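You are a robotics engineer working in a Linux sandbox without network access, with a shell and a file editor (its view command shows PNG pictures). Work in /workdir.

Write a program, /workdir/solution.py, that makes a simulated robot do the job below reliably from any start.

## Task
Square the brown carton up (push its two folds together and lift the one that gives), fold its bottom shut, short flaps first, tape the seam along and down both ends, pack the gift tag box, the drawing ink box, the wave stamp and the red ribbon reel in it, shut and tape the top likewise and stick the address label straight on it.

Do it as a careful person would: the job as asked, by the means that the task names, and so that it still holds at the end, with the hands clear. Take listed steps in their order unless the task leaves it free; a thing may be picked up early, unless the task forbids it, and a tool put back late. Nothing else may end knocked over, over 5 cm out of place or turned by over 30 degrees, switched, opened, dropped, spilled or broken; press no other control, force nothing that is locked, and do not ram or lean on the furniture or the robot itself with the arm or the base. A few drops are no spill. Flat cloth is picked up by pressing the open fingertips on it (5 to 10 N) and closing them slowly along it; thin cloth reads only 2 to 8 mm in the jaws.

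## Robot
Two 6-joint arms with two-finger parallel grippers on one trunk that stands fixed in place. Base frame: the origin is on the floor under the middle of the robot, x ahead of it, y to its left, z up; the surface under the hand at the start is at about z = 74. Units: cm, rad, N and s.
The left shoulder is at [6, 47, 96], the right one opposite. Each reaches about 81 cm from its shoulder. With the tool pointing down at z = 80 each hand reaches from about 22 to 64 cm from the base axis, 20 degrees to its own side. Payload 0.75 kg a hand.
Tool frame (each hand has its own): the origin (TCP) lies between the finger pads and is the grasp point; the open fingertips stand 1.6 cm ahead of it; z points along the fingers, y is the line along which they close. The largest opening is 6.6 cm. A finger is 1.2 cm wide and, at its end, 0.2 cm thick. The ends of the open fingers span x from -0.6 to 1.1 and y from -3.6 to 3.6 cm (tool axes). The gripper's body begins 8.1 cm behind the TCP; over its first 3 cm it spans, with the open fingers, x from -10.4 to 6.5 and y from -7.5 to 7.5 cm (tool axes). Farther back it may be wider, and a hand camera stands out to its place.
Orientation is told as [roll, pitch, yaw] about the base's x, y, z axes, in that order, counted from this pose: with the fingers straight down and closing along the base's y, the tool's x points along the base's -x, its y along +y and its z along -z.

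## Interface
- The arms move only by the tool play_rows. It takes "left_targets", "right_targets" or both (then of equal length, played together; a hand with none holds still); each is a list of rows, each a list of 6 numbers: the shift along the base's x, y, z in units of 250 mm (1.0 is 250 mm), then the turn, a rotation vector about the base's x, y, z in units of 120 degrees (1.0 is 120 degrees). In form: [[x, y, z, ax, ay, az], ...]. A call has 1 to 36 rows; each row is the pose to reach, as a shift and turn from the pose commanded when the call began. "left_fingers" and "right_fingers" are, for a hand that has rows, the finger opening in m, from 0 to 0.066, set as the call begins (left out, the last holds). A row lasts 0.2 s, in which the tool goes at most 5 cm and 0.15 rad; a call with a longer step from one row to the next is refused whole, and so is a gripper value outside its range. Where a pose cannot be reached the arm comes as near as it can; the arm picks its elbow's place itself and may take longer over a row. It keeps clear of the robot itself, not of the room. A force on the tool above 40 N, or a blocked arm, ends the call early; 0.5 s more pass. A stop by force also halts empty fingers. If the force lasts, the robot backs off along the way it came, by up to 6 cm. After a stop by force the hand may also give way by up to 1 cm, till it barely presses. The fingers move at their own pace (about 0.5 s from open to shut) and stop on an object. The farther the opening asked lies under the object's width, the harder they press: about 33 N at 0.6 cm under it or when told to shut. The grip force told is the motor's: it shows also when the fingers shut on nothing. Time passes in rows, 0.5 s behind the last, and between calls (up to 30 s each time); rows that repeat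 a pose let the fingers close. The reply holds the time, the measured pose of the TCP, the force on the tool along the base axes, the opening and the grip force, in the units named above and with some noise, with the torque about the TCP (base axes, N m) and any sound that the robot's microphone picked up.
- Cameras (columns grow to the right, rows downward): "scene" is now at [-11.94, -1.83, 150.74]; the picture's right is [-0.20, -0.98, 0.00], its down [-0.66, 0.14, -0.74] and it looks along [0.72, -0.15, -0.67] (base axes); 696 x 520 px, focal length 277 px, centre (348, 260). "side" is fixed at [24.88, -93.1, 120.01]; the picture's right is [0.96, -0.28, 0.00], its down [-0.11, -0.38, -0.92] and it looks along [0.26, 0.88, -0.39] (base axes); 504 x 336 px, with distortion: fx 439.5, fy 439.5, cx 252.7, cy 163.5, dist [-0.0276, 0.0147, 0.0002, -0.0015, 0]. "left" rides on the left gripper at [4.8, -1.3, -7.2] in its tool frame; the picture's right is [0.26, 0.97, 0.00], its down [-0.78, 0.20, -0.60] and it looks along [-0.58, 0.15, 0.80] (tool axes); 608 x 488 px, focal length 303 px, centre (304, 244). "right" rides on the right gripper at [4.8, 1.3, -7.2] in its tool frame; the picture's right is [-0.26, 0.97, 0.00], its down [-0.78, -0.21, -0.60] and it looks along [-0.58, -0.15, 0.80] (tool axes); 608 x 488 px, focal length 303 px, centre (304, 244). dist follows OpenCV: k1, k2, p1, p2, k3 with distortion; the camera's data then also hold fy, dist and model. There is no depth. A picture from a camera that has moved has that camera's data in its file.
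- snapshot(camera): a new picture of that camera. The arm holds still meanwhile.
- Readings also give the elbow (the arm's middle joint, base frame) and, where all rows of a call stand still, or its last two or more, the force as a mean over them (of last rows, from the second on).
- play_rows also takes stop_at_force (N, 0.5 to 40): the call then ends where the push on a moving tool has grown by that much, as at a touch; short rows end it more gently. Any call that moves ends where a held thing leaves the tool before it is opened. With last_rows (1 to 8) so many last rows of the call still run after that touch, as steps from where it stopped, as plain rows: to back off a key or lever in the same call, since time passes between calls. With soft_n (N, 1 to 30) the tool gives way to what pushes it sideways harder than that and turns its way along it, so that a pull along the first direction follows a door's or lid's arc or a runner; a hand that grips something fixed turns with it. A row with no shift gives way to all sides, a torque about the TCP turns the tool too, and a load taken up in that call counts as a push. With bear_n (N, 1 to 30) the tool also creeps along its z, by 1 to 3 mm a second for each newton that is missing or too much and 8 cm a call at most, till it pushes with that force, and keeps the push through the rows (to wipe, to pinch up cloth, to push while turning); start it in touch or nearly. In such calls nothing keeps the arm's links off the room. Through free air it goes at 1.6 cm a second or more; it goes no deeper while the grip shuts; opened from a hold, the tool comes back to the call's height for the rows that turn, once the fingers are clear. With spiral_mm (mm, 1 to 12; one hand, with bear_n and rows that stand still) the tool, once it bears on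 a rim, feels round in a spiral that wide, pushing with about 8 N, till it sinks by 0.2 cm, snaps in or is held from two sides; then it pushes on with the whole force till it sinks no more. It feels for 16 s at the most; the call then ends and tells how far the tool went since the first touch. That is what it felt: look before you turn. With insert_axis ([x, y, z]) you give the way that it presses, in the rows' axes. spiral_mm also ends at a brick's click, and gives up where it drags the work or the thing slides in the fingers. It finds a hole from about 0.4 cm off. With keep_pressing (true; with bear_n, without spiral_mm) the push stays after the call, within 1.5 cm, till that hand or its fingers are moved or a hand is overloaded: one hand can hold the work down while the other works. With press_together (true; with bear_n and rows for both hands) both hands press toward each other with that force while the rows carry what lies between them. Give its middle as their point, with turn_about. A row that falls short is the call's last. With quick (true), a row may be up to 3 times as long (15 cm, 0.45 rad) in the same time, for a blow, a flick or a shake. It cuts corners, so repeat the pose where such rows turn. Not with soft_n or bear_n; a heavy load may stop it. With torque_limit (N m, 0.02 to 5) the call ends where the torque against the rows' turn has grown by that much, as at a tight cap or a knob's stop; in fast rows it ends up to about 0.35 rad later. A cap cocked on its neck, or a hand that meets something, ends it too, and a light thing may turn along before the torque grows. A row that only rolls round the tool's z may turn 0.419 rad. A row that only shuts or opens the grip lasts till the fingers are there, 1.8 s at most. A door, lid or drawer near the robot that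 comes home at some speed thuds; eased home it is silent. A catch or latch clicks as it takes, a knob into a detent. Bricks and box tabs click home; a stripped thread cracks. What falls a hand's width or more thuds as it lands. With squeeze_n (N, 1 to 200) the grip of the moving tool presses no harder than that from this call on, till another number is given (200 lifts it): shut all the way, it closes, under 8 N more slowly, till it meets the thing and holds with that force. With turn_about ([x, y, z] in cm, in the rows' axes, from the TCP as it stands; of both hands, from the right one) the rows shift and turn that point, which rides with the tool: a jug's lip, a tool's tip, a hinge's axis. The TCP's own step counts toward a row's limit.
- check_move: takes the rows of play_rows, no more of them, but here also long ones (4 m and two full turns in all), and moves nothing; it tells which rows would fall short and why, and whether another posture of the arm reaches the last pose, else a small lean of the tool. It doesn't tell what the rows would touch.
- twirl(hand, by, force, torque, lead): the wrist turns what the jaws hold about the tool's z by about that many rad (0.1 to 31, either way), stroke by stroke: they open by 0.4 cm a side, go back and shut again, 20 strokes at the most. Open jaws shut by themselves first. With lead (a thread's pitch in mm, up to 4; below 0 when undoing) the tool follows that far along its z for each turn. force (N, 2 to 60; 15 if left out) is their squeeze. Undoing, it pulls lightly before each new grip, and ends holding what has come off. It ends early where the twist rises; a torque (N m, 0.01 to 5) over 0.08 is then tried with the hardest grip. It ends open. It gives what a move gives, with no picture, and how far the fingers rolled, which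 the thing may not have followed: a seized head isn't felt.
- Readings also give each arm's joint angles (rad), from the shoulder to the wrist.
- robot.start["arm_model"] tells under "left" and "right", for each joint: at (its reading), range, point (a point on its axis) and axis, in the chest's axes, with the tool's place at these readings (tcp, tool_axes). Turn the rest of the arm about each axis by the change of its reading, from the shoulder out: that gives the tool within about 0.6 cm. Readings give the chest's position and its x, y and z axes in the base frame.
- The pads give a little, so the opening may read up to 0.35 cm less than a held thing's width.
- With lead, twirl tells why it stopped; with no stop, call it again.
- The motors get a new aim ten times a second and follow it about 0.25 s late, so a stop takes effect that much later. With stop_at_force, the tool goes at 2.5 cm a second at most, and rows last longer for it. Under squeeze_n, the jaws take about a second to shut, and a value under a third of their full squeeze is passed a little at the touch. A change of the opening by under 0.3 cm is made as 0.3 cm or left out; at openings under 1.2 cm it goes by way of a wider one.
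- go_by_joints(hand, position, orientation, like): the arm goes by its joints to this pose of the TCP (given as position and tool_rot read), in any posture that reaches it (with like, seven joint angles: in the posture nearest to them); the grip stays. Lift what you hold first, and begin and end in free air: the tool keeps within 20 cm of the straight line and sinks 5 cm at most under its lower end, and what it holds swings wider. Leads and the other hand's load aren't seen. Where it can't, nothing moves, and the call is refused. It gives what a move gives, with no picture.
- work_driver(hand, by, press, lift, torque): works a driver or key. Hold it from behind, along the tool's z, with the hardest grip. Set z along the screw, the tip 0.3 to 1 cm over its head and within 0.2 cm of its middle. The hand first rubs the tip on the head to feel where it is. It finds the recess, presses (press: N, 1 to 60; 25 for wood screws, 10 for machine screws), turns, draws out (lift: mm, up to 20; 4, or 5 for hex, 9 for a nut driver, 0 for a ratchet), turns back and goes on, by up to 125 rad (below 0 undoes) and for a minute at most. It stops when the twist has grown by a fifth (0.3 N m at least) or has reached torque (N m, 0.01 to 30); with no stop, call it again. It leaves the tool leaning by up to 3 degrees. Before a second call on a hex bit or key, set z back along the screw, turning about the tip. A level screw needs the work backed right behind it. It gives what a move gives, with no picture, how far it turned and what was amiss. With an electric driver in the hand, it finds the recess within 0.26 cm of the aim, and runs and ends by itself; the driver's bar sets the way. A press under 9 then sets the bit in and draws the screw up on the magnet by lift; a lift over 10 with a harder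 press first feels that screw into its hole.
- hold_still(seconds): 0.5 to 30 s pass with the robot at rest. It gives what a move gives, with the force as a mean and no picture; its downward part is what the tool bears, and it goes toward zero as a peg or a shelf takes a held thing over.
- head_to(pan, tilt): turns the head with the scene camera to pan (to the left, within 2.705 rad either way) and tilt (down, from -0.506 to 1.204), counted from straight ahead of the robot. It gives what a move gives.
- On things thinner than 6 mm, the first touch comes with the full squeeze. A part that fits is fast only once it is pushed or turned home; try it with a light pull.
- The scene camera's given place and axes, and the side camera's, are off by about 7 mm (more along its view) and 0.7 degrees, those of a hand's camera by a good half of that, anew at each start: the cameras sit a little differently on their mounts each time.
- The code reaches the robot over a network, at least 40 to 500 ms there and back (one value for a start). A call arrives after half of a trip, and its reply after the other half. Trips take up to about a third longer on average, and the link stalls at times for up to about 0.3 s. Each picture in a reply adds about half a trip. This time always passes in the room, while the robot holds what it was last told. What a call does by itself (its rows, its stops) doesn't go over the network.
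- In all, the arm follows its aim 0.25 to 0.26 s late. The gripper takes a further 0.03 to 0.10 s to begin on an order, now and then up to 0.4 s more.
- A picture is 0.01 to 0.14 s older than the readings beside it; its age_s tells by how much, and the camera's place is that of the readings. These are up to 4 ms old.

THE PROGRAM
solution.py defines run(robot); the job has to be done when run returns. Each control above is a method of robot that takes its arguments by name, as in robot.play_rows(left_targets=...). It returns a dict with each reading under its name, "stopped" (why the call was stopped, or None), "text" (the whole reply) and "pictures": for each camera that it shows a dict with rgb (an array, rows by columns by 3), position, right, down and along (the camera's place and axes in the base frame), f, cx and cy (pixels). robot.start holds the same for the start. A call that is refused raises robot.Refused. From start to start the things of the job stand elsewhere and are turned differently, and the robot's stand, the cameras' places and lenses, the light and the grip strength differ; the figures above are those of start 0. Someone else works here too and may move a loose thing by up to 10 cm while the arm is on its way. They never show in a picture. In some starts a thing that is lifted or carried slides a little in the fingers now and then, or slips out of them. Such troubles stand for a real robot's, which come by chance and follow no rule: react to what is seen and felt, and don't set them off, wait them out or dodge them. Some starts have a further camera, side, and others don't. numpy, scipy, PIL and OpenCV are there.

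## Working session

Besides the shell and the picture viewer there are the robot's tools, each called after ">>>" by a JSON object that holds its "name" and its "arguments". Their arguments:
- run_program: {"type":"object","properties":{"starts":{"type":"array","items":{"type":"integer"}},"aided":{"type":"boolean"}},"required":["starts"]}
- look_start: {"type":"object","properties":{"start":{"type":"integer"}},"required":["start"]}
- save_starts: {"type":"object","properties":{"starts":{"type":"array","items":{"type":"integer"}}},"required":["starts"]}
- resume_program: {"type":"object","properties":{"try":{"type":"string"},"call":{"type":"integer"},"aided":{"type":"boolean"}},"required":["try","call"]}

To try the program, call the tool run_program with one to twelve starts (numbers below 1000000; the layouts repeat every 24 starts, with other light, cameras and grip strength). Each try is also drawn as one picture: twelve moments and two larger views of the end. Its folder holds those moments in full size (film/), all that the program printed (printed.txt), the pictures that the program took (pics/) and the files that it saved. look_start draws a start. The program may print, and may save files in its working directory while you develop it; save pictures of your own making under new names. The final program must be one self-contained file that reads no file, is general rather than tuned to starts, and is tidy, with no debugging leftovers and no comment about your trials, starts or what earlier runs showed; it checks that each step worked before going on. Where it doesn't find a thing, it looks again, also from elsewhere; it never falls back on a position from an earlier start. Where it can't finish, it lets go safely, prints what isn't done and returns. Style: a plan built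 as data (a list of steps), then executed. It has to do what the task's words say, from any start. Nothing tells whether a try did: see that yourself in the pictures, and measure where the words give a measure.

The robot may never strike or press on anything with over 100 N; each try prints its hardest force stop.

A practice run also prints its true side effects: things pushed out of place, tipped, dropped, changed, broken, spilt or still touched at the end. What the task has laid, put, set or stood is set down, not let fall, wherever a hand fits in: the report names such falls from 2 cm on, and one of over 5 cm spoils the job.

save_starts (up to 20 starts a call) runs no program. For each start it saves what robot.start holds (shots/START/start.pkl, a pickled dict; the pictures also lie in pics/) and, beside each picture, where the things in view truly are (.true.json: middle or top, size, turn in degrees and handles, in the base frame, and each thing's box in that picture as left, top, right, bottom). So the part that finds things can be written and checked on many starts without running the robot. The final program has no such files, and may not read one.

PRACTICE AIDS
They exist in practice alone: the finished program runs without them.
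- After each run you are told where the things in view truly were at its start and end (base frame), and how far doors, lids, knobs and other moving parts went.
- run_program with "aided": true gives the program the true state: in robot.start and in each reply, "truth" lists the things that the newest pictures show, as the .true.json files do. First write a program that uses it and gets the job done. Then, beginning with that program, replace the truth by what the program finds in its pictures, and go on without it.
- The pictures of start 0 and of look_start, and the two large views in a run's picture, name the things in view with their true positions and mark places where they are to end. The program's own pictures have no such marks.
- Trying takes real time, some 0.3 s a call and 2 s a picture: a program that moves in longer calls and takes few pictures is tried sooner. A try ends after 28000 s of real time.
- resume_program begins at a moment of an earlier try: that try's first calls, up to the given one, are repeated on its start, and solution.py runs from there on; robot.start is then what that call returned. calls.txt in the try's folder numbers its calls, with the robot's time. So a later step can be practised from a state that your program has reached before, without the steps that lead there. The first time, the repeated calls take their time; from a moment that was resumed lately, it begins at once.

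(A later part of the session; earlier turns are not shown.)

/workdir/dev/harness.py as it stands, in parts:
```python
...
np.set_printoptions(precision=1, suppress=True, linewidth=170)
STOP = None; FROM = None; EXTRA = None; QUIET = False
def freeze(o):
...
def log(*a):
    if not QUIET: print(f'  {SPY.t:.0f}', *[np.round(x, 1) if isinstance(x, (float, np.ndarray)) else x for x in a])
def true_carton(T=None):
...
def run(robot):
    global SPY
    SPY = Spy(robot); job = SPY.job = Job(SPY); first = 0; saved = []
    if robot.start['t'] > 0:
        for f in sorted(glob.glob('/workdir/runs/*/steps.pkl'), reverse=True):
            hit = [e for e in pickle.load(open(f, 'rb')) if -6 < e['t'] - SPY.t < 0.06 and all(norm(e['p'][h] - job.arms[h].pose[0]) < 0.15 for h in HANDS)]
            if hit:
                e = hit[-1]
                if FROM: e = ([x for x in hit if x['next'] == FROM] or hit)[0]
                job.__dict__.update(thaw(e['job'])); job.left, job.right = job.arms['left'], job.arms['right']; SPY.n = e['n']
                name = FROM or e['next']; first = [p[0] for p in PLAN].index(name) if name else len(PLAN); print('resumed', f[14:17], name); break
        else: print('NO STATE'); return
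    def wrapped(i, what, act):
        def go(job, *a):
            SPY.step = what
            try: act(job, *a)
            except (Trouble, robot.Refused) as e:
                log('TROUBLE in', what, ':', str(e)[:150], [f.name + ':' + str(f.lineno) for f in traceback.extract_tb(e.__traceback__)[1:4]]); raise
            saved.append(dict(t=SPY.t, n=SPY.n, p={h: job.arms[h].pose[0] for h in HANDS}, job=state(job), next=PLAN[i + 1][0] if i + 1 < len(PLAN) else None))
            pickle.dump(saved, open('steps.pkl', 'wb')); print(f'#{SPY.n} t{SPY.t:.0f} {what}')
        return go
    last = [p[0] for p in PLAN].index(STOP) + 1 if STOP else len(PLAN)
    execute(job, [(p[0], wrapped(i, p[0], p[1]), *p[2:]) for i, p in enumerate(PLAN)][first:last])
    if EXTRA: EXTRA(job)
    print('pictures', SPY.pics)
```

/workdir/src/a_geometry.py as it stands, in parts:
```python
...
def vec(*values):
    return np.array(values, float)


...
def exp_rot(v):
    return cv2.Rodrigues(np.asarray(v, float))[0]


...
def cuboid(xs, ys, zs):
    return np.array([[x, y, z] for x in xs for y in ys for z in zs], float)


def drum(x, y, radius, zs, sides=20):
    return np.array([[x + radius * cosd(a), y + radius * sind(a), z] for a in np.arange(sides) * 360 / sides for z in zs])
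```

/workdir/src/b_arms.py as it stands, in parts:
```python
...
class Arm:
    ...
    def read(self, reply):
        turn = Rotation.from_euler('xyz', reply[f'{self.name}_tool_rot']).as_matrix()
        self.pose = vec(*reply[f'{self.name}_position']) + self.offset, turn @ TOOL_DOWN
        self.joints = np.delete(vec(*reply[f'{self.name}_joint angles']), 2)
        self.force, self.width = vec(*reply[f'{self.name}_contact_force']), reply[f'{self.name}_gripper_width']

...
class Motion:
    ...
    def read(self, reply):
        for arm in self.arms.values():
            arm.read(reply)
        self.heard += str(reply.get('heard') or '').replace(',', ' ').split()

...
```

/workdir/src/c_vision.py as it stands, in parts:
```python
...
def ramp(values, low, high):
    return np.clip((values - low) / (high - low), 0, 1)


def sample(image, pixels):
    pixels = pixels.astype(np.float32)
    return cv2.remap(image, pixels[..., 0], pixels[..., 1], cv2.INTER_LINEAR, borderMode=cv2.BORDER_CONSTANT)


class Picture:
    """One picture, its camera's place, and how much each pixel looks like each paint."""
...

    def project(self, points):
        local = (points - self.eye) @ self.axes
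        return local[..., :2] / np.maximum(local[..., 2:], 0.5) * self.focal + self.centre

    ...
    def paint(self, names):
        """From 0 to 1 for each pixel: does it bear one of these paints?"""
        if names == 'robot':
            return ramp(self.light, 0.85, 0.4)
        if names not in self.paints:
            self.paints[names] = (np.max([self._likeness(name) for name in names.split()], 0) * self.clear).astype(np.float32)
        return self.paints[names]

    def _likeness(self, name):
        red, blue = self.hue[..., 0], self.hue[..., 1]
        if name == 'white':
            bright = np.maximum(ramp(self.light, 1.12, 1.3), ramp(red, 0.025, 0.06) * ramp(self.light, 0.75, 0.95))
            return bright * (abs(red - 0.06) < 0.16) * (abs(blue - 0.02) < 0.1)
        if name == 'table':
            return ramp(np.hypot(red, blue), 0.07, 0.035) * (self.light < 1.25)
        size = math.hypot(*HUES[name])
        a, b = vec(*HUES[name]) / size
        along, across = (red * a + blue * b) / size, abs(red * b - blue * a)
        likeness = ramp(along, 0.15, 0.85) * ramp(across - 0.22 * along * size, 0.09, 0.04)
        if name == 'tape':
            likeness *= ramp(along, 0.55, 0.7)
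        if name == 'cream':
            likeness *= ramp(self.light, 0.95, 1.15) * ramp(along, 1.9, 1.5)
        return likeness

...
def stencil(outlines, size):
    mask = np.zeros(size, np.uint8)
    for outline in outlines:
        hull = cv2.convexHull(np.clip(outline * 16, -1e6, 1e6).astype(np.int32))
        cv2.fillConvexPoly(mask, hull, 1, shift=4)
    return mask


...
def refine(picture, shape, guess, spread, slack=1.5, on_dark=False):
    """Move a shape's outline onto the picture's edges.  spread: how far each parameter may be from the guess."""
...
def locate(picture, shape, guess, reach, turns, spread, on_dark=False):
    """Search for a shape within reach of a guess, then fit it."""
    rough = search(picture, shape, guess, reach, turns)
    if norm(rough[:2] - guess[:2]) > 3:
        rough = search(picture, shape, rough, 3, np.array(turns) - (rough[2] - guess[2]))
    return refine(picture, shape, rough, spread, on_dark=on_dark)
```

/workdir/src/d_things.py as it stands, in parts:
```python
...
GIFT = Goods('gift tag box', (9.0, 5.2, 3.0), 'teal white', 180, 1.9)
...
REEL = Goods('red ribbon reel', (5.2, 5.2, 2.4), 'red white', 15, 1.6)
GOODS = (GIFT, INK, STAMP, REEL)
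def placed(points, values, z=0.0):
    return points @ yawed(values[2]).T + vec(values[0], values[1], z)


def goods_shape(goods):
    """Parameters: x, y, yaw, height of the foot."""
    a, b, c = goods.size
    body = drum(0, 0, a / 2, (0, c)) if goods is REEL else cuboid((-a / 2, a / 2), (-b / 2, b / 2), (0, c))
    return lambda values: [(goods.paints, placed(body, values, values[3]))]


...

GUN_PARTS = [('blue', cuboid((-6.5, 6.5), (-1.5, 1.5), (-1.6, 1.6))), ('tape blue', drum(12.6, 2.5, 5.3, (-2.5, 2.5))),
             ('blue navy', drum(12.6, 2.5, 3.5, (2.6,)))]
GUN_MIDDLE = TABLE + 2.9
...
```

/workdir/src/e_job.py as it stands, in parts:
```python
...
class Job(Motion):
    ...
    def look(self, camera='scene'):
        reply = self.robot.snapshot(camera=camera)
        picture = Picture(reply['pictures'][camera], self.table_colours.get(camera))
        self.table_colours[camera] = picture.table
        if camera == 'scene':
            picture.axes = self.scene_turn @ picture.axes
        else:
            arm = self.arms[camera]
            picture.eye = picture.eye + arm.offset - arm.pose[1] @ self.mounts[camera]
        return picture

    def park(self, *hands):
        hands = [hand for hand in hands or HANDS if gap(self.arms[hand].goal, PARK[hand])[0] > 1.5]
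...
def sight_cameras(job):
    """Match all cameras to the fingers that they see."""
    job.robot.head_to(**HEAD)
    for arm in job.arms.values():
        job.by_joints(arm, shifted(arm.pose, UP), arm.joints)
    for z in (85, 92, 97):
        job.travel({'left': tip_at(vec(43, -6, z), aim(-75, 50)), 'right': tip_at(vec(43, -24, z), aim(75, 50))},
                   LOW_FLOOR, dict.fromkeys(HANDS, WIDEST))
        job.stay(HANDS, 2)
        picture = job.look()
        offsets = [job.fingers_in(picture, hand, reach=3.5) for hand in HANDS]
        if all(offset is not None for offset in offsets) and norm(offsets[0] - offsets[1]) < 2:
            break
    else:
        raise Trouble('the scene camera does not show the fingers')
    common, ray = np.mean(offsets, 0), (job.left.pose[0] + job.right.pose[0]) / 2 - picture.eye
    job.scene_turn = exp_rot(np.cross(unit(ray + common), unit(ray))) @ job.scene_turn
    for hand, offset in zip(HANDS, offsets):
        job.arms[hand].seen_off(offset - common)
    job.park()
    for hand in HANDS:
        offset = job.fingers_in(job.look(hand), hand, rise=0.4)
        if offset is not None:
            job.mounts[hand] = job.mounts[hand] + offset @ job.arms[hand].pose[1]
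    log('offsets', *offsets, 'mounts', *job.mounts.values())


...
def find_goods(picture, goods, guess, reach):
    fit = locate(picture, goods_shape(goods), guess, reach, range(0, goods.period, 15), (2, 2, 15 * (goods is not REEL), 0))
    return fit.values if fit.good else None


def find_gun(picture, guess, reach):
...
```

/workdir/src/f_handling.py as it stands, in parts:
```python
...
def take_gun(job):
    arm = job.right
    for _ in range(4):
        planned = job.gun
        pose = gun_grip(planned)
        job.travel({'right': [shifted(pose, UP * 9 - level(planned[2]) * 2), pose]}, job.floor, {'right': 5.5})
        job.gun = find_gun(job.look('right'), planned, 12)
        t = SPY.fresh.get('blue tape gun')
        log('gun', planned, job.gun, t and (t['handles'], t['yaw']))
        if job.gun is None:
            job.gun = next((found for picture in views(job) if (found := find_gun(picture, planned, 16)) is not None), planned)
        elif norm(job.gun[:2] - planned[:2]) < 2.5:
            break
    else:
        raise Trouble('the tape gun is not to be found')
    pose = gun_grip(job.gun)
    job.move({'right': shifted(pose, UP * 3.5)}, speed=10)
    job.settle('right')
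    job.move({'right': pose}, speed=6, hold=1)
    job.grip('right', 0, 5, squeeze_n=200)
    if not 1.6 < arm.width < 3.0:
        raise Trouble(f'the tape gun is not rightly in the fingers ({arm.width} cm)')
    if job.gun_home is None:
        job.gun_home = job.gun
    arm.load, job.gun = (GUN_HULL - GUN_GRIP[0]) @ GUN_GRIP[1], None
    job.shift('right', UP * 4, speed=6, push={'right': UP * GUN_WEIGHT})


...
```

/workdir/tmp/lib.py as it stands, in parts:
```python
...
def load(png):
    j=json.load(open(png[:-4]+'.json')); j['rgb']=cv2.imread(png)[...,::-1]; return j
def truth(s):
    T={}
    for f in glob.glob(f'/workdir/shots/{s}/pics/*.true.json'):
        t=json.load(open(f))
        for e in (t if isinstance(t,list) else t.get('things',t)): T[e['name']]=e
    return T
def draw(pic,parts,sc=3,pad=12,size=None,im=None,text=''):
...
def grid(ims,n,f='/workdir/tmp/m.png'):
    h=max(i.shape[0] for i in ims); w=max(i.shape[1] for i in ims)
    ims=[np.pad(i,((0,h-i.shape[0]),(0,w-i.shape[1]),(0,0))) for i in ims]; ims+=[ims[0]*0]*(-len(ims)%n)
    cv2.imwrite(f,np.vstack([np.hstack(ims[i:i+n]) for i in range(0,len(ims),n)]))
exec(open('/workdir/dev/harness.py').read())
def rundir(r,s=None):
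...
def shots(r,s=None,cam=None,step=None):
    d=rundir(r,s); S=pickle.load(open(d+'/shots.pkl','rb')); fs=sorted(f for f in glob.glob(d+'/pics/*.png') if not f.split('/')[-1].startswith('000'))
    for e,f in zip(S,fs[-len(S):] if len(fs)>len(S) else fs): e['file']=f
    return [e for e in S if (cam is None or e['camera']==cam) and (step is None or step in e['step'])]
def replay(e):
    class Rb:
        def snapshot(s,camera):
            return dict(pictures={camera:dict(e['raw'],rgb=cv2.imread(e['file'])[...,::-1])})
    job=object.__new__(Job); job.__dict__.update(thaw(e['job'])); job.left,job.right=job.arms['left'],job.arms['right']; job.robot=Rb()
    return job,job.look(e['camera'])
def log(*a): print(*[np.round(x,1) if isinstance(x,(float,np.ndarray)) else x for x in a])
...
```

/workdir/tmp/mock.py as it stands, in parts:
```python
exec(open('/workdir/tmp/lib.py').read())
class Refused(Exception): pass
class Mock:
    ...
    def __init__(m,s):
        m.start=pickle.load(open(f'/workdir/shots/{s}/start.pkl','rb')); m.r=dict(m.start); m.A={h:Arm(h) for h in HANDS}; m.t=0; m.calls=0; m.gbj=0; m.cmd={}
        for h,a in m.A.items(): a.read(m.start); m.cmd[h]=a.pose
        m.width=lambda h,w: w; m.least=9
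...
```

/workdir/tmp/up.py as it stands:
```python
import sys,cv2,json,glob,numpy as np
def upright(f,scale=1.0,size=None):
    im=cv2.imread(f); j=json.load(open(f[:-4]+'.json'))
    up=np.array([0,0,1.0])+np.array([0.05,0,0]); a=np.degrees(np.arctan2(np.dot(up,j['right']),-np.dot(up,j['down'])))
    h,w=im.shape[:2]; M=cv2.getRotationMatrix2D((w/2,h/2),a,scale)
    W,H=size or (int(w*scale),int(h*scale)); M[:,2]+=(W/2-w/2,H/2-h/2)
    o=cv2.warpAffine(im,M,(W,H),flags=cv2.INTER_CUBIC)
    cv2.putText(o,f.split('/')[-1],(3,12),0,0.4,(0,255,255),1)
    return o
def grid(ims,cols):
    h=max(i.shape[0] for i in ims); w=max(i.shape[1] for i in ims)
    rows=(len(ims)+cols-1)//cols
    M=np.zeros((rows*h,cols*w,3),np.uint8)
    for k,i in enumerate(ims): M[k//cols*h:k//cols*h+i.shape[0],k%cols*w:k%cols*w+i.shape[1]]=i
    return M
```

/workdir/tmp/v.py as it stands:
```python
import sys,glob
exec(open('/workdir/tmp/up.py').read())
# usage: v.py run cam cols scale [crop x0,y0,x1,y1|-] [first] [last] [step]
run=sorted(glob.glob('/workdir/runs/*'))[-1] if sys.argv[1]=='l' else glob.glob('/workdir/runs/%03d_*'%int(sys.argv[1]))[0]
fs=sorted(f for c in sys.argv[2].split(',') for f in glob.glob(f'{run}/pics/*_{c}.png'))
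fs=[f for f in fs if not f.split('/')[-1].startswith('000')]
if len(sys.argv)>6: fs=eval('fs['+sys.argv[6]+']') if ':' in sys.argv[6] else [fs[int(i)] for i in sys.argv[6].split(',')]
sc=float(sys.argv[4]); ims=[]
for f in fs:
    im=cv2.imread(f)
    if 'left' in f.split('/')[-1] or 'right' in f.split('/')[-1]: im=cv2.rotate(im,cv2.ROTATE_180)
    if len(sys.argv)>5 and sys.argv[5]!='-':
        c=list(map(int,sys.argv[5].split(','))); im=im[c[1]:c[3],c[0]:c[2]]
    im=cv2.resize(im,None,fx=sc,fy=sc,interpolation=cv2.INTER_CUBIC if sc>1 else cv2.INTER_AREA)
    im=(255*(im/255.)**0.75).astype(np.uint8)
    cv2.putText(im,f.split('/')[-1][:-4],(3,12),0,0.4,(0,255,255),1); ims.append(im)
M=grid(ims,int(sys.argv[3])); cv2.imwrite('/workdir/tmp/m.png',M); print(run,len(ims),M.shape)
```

View /workdir/tmp/m.png

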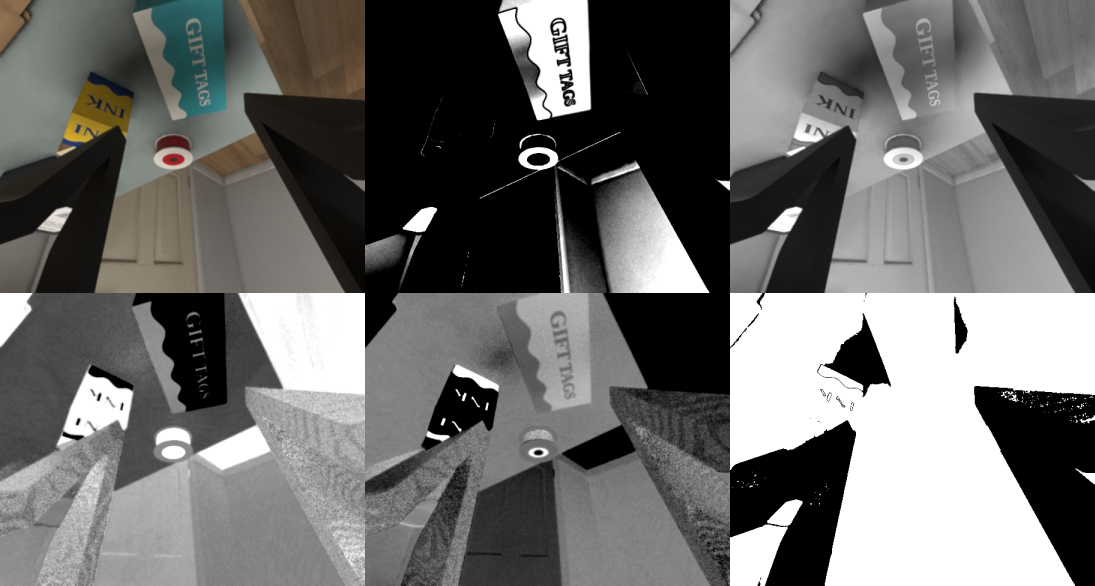

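```bash
cd /workdir; python3 - <<'EOF'
def sub(p,*pairs):
    p='/workdir/'+p; s=open(p).read()
    for a,b in zip(pairs[::2],pairs[1::2]):
        assert a in s,(p,a)
        s=s.replace(a,b)
    open(p,'w').write(s)
open('/workdir/tmp/sub.py','w').write('''def sub(p,*pairs):
    p='/workdir/'+p; s=open(p).read()
    for a,b in zip(pairs[::2],pairs[1::2]):
        assert a in s,(p,a)
        s=s.replace(a,b)
    open(p,'w').write(s)
def cut(p,a,b,new):
    p='/workdir/'+p; s=open(p).read(); i=s.index(a); j=s.index(b,i+1) if b else len(s)
    open(p,'w').write(s[:i]+new+s[j:])
''')
sub('src/c_vision.py',"ramp(self.light, 0.75, 0.95))","ramp(self.light, 0.55, 0.75))",
"""    def project(self, points):""","""    def hidden_only_by(self, parts):
        \"\"\"Take dark places outside these convex parts for shadows, not for the robot.\"\"\"
        self.clear = np.maximum(self.clear, 1 - stencil([self.project(part) for part in parts], self.clear.shape))

    def project(self, points):""")
sub('src/e_job.py',"""self.mounts[camera]
        return""","""self.mounts[camera]
            finger = np.vstack([cuboid((-0.7, 1.2), (-0.4, 0.6), (2.0,)), cuboid((-2.5, 2.6), (-1.2, 4.5), (-5,))]) + vec(0, arm.width / 2, 0)
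            picture.hidden_only_by([arm.pose[0] + (finger * (1, side, 1)) @ arm.pose[1].T for side in (1, -1)])
        return""",
"reach=3.5","reach=5",
"""(2, 2, 15 * (goods is not REEL), 0))
""","""(2, 2, 15 * (goods is not REEL), 0))
    if picture.eye[2] < 115:
        fit = refine(picture, goods_shape(goods), fit.values, (1, 1, 8 * (goods is not REEL), 0.4), slack=0.7)
""")
sub('src/d_things.py',"cuboid((-6.5, 6.5), (-1.5, 1.5), (-1.6, 1.6))","cuboid((-6.3, 6.3), (-1.1, 1.1), (-1.4, 1.4))")
sub('dev/harness.py',"""    if not QUIET: print(f'  {SPY.t:.0f}', *[np.round(x, 1) if isinstance(x, (float, np.ndarray)) else x for x in a])""",
"""    t = ' '.join([f'{SPY.t:.0f}'] + [str(np.round(x, 1) if isinstance(x, (float, np.ndarray)) else x) for x in a])
    t = re.sub(r' +', ' ', t).replace('[ ', '[').replace(' ]', ']')
    open('log.txt', 'a').write(t + '\\n')
    if not QUIET or 'TROUBLE' in t: print(t)""",
"print(f'#{SPY.n} t{SPY.t:.0f} {what}')","log(f'#{SPY.n} {what}')",
"QUIET = False","QUIET = True",
"print('pictures', SPY.pics)","print('pictures', SPY.pics, 'last step:', SPY.step, SPY.n)")
EOF
cat > tmp/t.py <<'EOF'
exec(open('/workdir/tmp/lib.py').read())
ims=[]
def shape(v):
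    L,W,H,cx,cy,r,h,r2=v[6:]
    P=[('blue', cuboid((-L,L),(-W,W),(-H,H))), ('tape', drum(cx,cy,r,(-h,h))),('blue navy', drum(cx,cy,r2,(h,)))]
    return [(n,pose[0]+(placed(p,G,GUN_MIDDLE)-pose[0]-v[:3])@exp_rot(np.radians(v[3:6]))) for n,p in P[:1]+[('tape blue',P[1][1])]+P[2:]]
for s in (1,16,10):
    e=shots(65,s,'right','gun')[0]; job,pic=replay(e); t=e['truth']['blue tape gun']; G=vec(*t['handles'][0][:2],t['yaw']); pose=job.right.pose
    f=locate(pic, gun_shape, job.gun, 12, range(-45, 46, 5), (2, 2, 6)); print(f.values-G,f.edges)
    v=vec(*(G-f.values)[:2],0,0,0,0,6.3,1.1,1.4,12.6,2.5,5.3,2.5,3.5)
    for k in (2,1,.6): f=refine(pic,shape,v,(1,1,1,3,3,3,.3,.1,.2,.3,.3,.3,.1,.3),slack=k); v=f.values
    print('   ',v,f.edges); ims.append(draw(pic,shape(v),size=400))
e=shots(65,10,'right','near')[0]; job,pic=replay(e); f=locate(pic,goods_shape(GIFT),job.places[GIFT],12,range(0,180,15),(2,2,15,0)); print(f); print(refine(pic,goods_shape(GIFT),f.values,(1,1,8,.4),slack=.7))
bad=0
for s in range(24):
    st=pickle.load(open(f'shots/{s}/start.pkl','rb')); T=truth(s); pic=Picture(st['pictures']['scene'])
    E=np.array([(v[:2]-T[g.name]['centre'][:2]) if (v:=find_goods(pic,g,vec(48,0,0,74),28)) is not None else (99,99) for g in GOODS]); d=np.abs(E-np.median(E,0)).max()
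    if d>.5: print(s,E)
grid(ims,3)
EOF
python3 tmp/t.py
```

```text
[0.15 0.31 2.17] 0.6736526946107785
    [-0.75 -0.6   0.84  0.62  0.49 -1.64  6.73  1.1   1.48 12.66  2.78  3.69  2.47  3.71] 0.8121546961325967
[-1.67 -0.95 -0.94] 0.42355889724310775
    [ 0.6   0.37  0.89  1.04 -0.06  1.73  6.57  1.03  1.4  12.32  2.66  5.37  2.49  3.62] 0.8144578313253013
[-0.18 -0.77 -1.94] 0.7163814180929096
    [-0.05  0.73  0.2   0.71  0.86  2.78  6.58  1.04  1.41 12.37  2.71  5.37  2.49  3.63] 0.8419753086419753
Fit(values=array([35.16, 10.23, 62.  , 74.  ]), edges=np.float64(0.5445544554455446), fill=0.8891592621803284, shown=0.8047808764940239)
Fit(values=array([35.02,  9.77, 61.52, 74.42]), edges=np.float64(0.9567567567567568), fill=0.8868662714958191, shown=0.74)
16 [[2.25 0.97]
 [1.16 0.72]
 [2.48 1.1 ]
 [2.5  1.14]]
```

View /workdir/tmp/m.png

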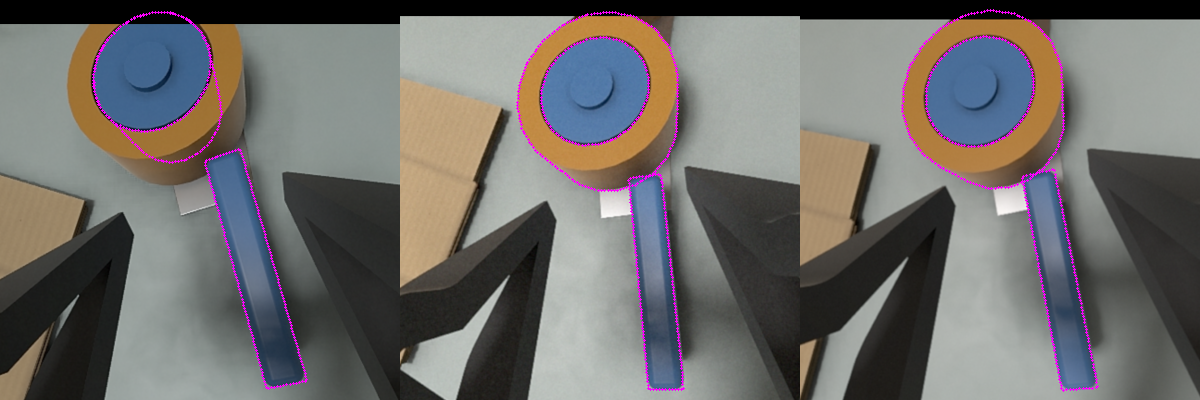

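```bash
cd /workdir; cat > tmp/t.py <<'EOF'
exec(open('/workdir/tmp/lib.py').read())
for s in (1,16,10):
  for e in shots(65,s,None,'gun')[:2]:
    job,pic=replay(e); t=e['truth'].get('blue tape gun')
    if not t: continue
    G=vec(*t['handles'][0][:2],t['yaw'])
    f=locate(pic, gun_shape, G, 3, range(-5, 6, 5), (2, 2, 6))
    px=pic.project(placed(drum(12.4,2.7,4.5,(2.5,)),f.values,GUN_MIDDLE))[None]
    h=np.median(sample(pic.hue,px)[0],0); print(s,e['camera'],np.round(pic.table,3),h,np.median(sample(pic.paint('tape'),px)),f.values-G)
EOF
python3 tmp/t.py
```

```text
1 right [ -0.08  -0.03 129.59] [ 0.48 -0.84] 1.0 [0.15 0.31 2.15]
1 scene [ -0.08  -0.01 147.98] [ 0.45 -0.7 ] 0.963555 [-0.72  0.98  0.51]
16 right [ -0.04  -0.04 162.8 ] [ 0.46 -0.85] 1.0 [-1.66 -0.94 -0.88]
16 scene [ -0.06  -0.03 173.78] [ 0.43 -0.63] 0.8689047 [-1.09  0.46  0.83]
10 right [ -0.04  -0.04 149.79] [ 0.47 -0.86] 1.0 [-0.18 -0.77 -1.94]
```

```bash
cd /workdir; for r in 013 014 015 016 023; do echo "--- $r"; cut -c1-200 runs/${r}_start3/printed.txt | head -9; done;  sed -n '/^def run/,$p' runs/013_start3/solution.py; ls runs/014_start3/pics runs/015_start3/pics runs/017_start3/pics| grep png | tr '\n' ' '; python3 tmp/v.py 14 right,side 2 1
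```

```text
--- 013
resumed from /workdir/runs/010_start3/states.pkl 37.4
[45.8] table L p[39.1, -2.1, 76.3] d[-0.0, -0.2, 0.8] F[-4.0, 6.0, 14.0] w0.0 R p[54.8, -37.9, 76.1] d[-0.0, 0.0, 0.1] F[-4.0, -1.0, 5.0] w1.27
[49.7] 1.3 ([2.0], [0]) L p[39.4, -4.8, 77.1] d[-0.2, -1.7, 1.6] F[-1.0, 2.0, 2.0] w0.0 R p[52.5, -30.9, 76.6] d[-1.6, 5.6, 0.6] F[2.0, 0.0, -0.0] w1.3
[51.5]    ([2.0], [0]) R p[52.1, -30.9, 76.9] d[-2.1, 5.6, -0.3] F[7.0, -0.0, -3.0] w1.3
  ! {'left hand out of reach, approached as far as the arm can': 'row 6 (row 6: joint 6 at its end (1 is at the shoulder); short by 1.0 cm and 0.017 rad)'}
  ! {'left hand out of reach, approached as far as the arm can': 'row 3 (row 3: joint 6 at its end (1 is at the shoulder); short by 0.6 cm and 0.017 rad)'}
[55.8] table L p[37.3, 0.6, 77.7] d[0.0, 0.0, 0.0] F[2.0, -4.0, -5.0] w0.0 R p[53.4, -33.7, 76.4] d[0.1, -1.0, 0.4] F[3.0, 1.0, -1.0] w1.61
  ! {'left hand out of reach, approached as far as the arm can': 'row 4 (row 4: joint 6 at its end (1 is at the shoulder); short by 0.7 cm and 0.017 rad)'}
[59.6] 1.6 ([2.0], [0]) L p[37.6, -0.7, 79.7] d[-0.0, -1.0, 1.0] F[2.0, -0.0, -4.0] w0.0 R p[50.6, -27.7, 76.3] d[-2.0, 3.6, 0.3] F[4.0, -0.0, -2.0] w1.61
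--- 014
resumed from /workdir/runs/010_start3/states.pkl 37.4
[45.8] table L p[39.2, -1.8, 75.7] d[-0.1, 0.3, 0.2] F[-6.0, 9.0, 11.0] w0.0 R p[54.6, -37.9, 76.1] d[-0.2, 0.0, 0.2] F[-9.0, -0.0, 6.0] w1.25
[49.7] 1.3 ([2.3], [0]) L p[39.9, -3.6, 76.0] d[0.2, -0.3, 0.5] F[-10.0, 21.0, 2.0] w0.0 R p[54.2, -37.0, 76.3] d[0.1, -0.6, 0.3] F[6.0, -16.0, 0.0] w1.03
[51.5]    ([5.7], [0]) R p[54.1, -37.1, 77.1] d[-0.0, -0.6, -0.0] F[13.0, -17.0, -2.0] w1.06
--- 015
resumed from /workdir/runs/014_start3/states.pkl 51.5
[53.2] 15 ([11.5], [([44.3, -13.8, 74.6], 1)]) L p[40.0, -3.8, 76.3] d[0.1, -0.2, 0.3] F[-9.0, 13.0, 2.0] w0.0 R p[54.0, -37.2, 79.2] d[-0.0, -0.5, -0.1] F[10.0, -8.0, -4.0] w1.2
[55.7] 30 ([9.7], [([44.3, -13.7, 75.6], 7)]) L p[40.1, -3.7, 76.2] d[0.1, -0.1, 0.2] F[-4.0, 6.0, -1.0] w0.0 R p[53.7, -36.7, 82.5] d[0.3, -1.3, -0.2] F[9.0, -6.0, -2.0] w1.2
[58.2] 45 ([9.7], [([44.1, -13.4, 76.4], 13)]) L p[39.9, -3.5, 76.0] d[0.0, 0.1, -0.0] F[-6.0, 10.0, 4.0] w0.0 R p[53.1, -35.8, 85.7] d[0.6, -2.4, 0.1] F[10.0, -7.0, 0.0] w1.2
[60.7] 60 ([58.2], [([44.3, -13.6, 74.2], 0)]) L p[40.0, -3.5, 75.8] d[0.0, 0.2, -0.2] F[-2.0, 6.0, 0.0] w0.0 R p[51.5, -31.2, 87.5] d[0.1, -0.6, -0.3] F[8.0, -2.0, 0.0] w1.27
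[62.7] 50 ([45.5], [([44.2, -13.6, 74.6], 2)]) L p[39.9, -3.5, 75.8] d[0.0, 0.1, -0.2] F[-3.0, 6.0, 2.0] w0.0 R p[52.2, -33.0, 86.9] d[-0.1, -0.2, 0.1] F[-5.0, -1.0, 0.0] w1.27
[64.6] 40 ([35.7], [([44.3, -13.6, 74.6], 3)]) L p[40.0, -3.5, 75.9] d[0.0, 0.1, -0.1] F[-3.0, 4.0, 1.0] w0.0 R p[53.1, -34.4, 85.2] d[0.0, -0.0, 0.2] F[-5.0, -1.0, 0.0] w1.3
[66.5] 30 ([20.5], [([44.3, -13.6, 74.2], 0)]) L p[40.0, -3.5, 75.9] d[0.0, 0.1, -0.1] F[-2.0, 3.0, 0.0] w0.0 R p[53.7, -35.6, 83.2] d[0.1, 0.1, 0.2] F[-6.0, 0.0, 2.0] w1.3
[68.4] 20 ([20.5], [([44.3, -13.6, 74.2], 0)]) L p[40.0, -3.5, 75.9] d[0.1, 0.1, -0.1] F[-2.0, 2.0, 1.0] w0.0 R p[54.0, -36.5, 80.8] d[0.0, 0.2, 0.2] F[-6.0, -0.0, 2.0] w1.3
--- 016
resumed from /workdir/runs/010_start3/states.pkl 37.4
[ 43.3 -69.   76.9] 22.11001123935578
at tcp in gun [4.4, 0.2, -0.6] beta 60 skew [0.0, -0.0] X [0.93, 0.38, -0.0] F [-2.2, 1.5, 2.6] T [0.1, 0.01, 0.08] w 4.94
shut tcp in gun [4.4, -0.7, -0.6] beta 60 skew [-0.0, -0.0] X [0.93, 0.36, 0.0] F [-1.7, 0.7, 2.7] T [0.08, 0.04, -0.05] w 2.18
up4 tcp in gun [4.3, -0.6, -0.6] beta 54 skew [1.0, 2.0] X [0.91, 0.4, -0.12] F [3.1, -1.8, -8.7] T [-0.25, 0.19, -0.05] w 2.18
up12 tcp in gun [4.4, -0.4, -0.6] beta 54 skew [1.0, 4.0] X [0.91, 0.4, -0.13] F [2.1, 0.3, -7.3] T [-0.23, 0.15, -0.08] w 2.18
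up20 tcp in gun [4.4, -0.3, -0.5] beta 54 skew [1.0, 4.0] X [0.91, 0.39, -0.13] F [1.2, -0.8, -7.3] T [-0.21, 0.14, -0.09] w 2.18
down tcp in gun [4.3, -0.7, -0.5] beta 59 skew [2.0, 1.0] X [0.91, 0.42, -0.03] F [-1.3, -0.3, 1.5] T [0.03, -0.21, 0.16] w 2.18
at tcp in gun [4.4, 0.1, -0.7] beta 90 skew [0.0, -0.0] X [0.91, 0.4, -0.0] F [-0.8, -0.2, 2.2] T [0.07, 0.14, 0.03] w 4.99
--- 023
resumed from /workdir/runs/017_start3/states.pkl 90.1
[90.1] start c [41.8, -7.9, 79.4] ex [0.41, -0.91, 0.0] ez [0.91, 0.41, 0.0] th 134 {bt: 0, fb: 0, lb: 0, lt: 0, rb: 0, rt: 0} res 0.05
[93.0] over c [42.2, -6.1, 79.3] ex [0.41, -0.91, -0.0] ez [0.91, 0.41, 0.0] th 135 {bb: 0, fb: 0, lb: 0, lt: 0, rb: 0, rt: 0} res 0.05
[97.3] free c [42.2, -6.8, 81.3] ex [0.39, -0.91, 0.11] ez [0.92, 0.4, -0.0] th 118 {bb: 0, bt: 0, lb: 0, lt: 0, rb: 0, rt: 0} res 0.05
[array([ 1.33,  0.54,  2.16, -2.1 ,  1.15, -1.95]), array([ 1.33,  0.54,  2.16,  1.04, -1.15,  1.19])]
[array([ 1.33,  0.54,  2.16, -2.1 ,  1.15,  1.19]), array([ 1.33,  0.54,  2.16,  1.04, -1.15, -1.95])]
  ! {'right hand out of reach, approached as far as the arm can': "row 7 (row 7: the arm would meet the robot's body; short by 1.1 cm and 0.0 rad)"}
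[113.2] at L p[36.1, 6.5, 88.1] d[-0.0, 0.4, 0.3] F[1.0, -0.0, -1.0] w0.0 R p[27.2, -8.8, 89.4] d[0.0, 0.0, 0.0] F[-1.0, -5.0, 9.0] w4.01
[114.6] pinch L p[36.1, 6.5, 88.1] d[-0.0, 0.4, 0.3] F[1.0, -2.0, -1.0] w0.0 R p[27.3, -8.4, 89.5] d[0.1, 0.5, 0.1] F[-1.0, -3.0, 2.0] w0.0
def run(robot):
    g=Rig(robot)
    def ang():
        g.snap('scene'); t=g.truth
        return [t[k]['now'] for k in ('brown carton left wall',) if k in t], [t[k].get('tilt') for k in ('brown carton',) if k in t]
    def where():
        g.snap('scene'); t=g.truth['brown carton back wall']; u=unit(V(*t['centre'])*V(1,1,0)-V(*t['pivot'])*V(1,1,0))
        C=V(*t['pivot']); return C,C+34*u,u
    C,A,u=where(); az=math.degrees(math.atan2(u[1],u[0]))
    RL=aim(az+180,40,90); RR=aim(az,32,-90)
    Z=V(0,0,1); first=True
    for w in (1.3,1.6,1.9,1.0,2.2):
        pl=tip(A+u*1.2,RL)[0]; pr=tip(C-u*(1.5+w/2),RR)[0]; pl[2]=pr[2]=77.3
        if first: g.jmove(left=(pl+6*Z,RL),right=(pr+6*Z,RR),fingers={'left':0,'right':w})
        first=False
        g.move(left=(pl,None),right=(pr,None),v=5,fingers={'left':0,'right':w},push={'left':0*Z,'right':0*Z})
        pl[2]=75.5; pr[2]=75.6+w*.26
        g.move(left=(pl,None),right=(pr,None),v=2,push={'left':-1*Z,'right':-2*Z},hold=1); g.say('table')
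        g.move(left=(pl-u*1.2,None),right=(pr+u*1.6,None),v=2,push={'left':-u*3,'right':u*3-Z},hold=1)
        g.move(left=g.des['left'],right=g.des['right'],hold=8,push={'left':-u*17,'right':u*17}); a=ang(); g.say(f'{w} {a}'); g.snap('right'); g.snap('side')
        g.move(left=g.des['left'],right=(g.des['right'][0]+Z*1.2,None),v=2,hold=2); a=ang(); g.say(f'   {a}',['right'])
        if a[0][0]>4: return
        g.move(left=g.des['left'],right=(g.des['right'][0]-Z*1.2,None),v=2,push={'left':0*Z,'right':0*Z})
        C,A,u=where()
037_scene.png 045_scene.png 046_right.png 047_side.png 049_scene.png 052_scene.png 053_side.png 055_scene.png 056_side.png 058_scene.png 059_side.png 061_scene.png 062_side.png 064_scene.png 065_side.png 067_scene.png 068_side.png 070_scene.png 071_side.png 073_scene.png 074_side.png 076_scene.png 077_side.png 080_scene.png 083_scene.png 086_scene.png 083_scene.png 084_side.png 086_scene.png 087_side.png 089_scene.png 090_side.png 092_scene.png 093_side.png 095_scene.png 096_side.png 098_scene.png 101_scene.png 102_side.png 104_scene.png 105_side.png 107_scene.png 108_side.png 110_scene.png 112_scene.png 114_scene.png 116_scene.png 118_scene.png 120_scene.png 122_scene.png 123_side.png /workdir/runs/014_start3 2 (488, 1216, 3)
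```

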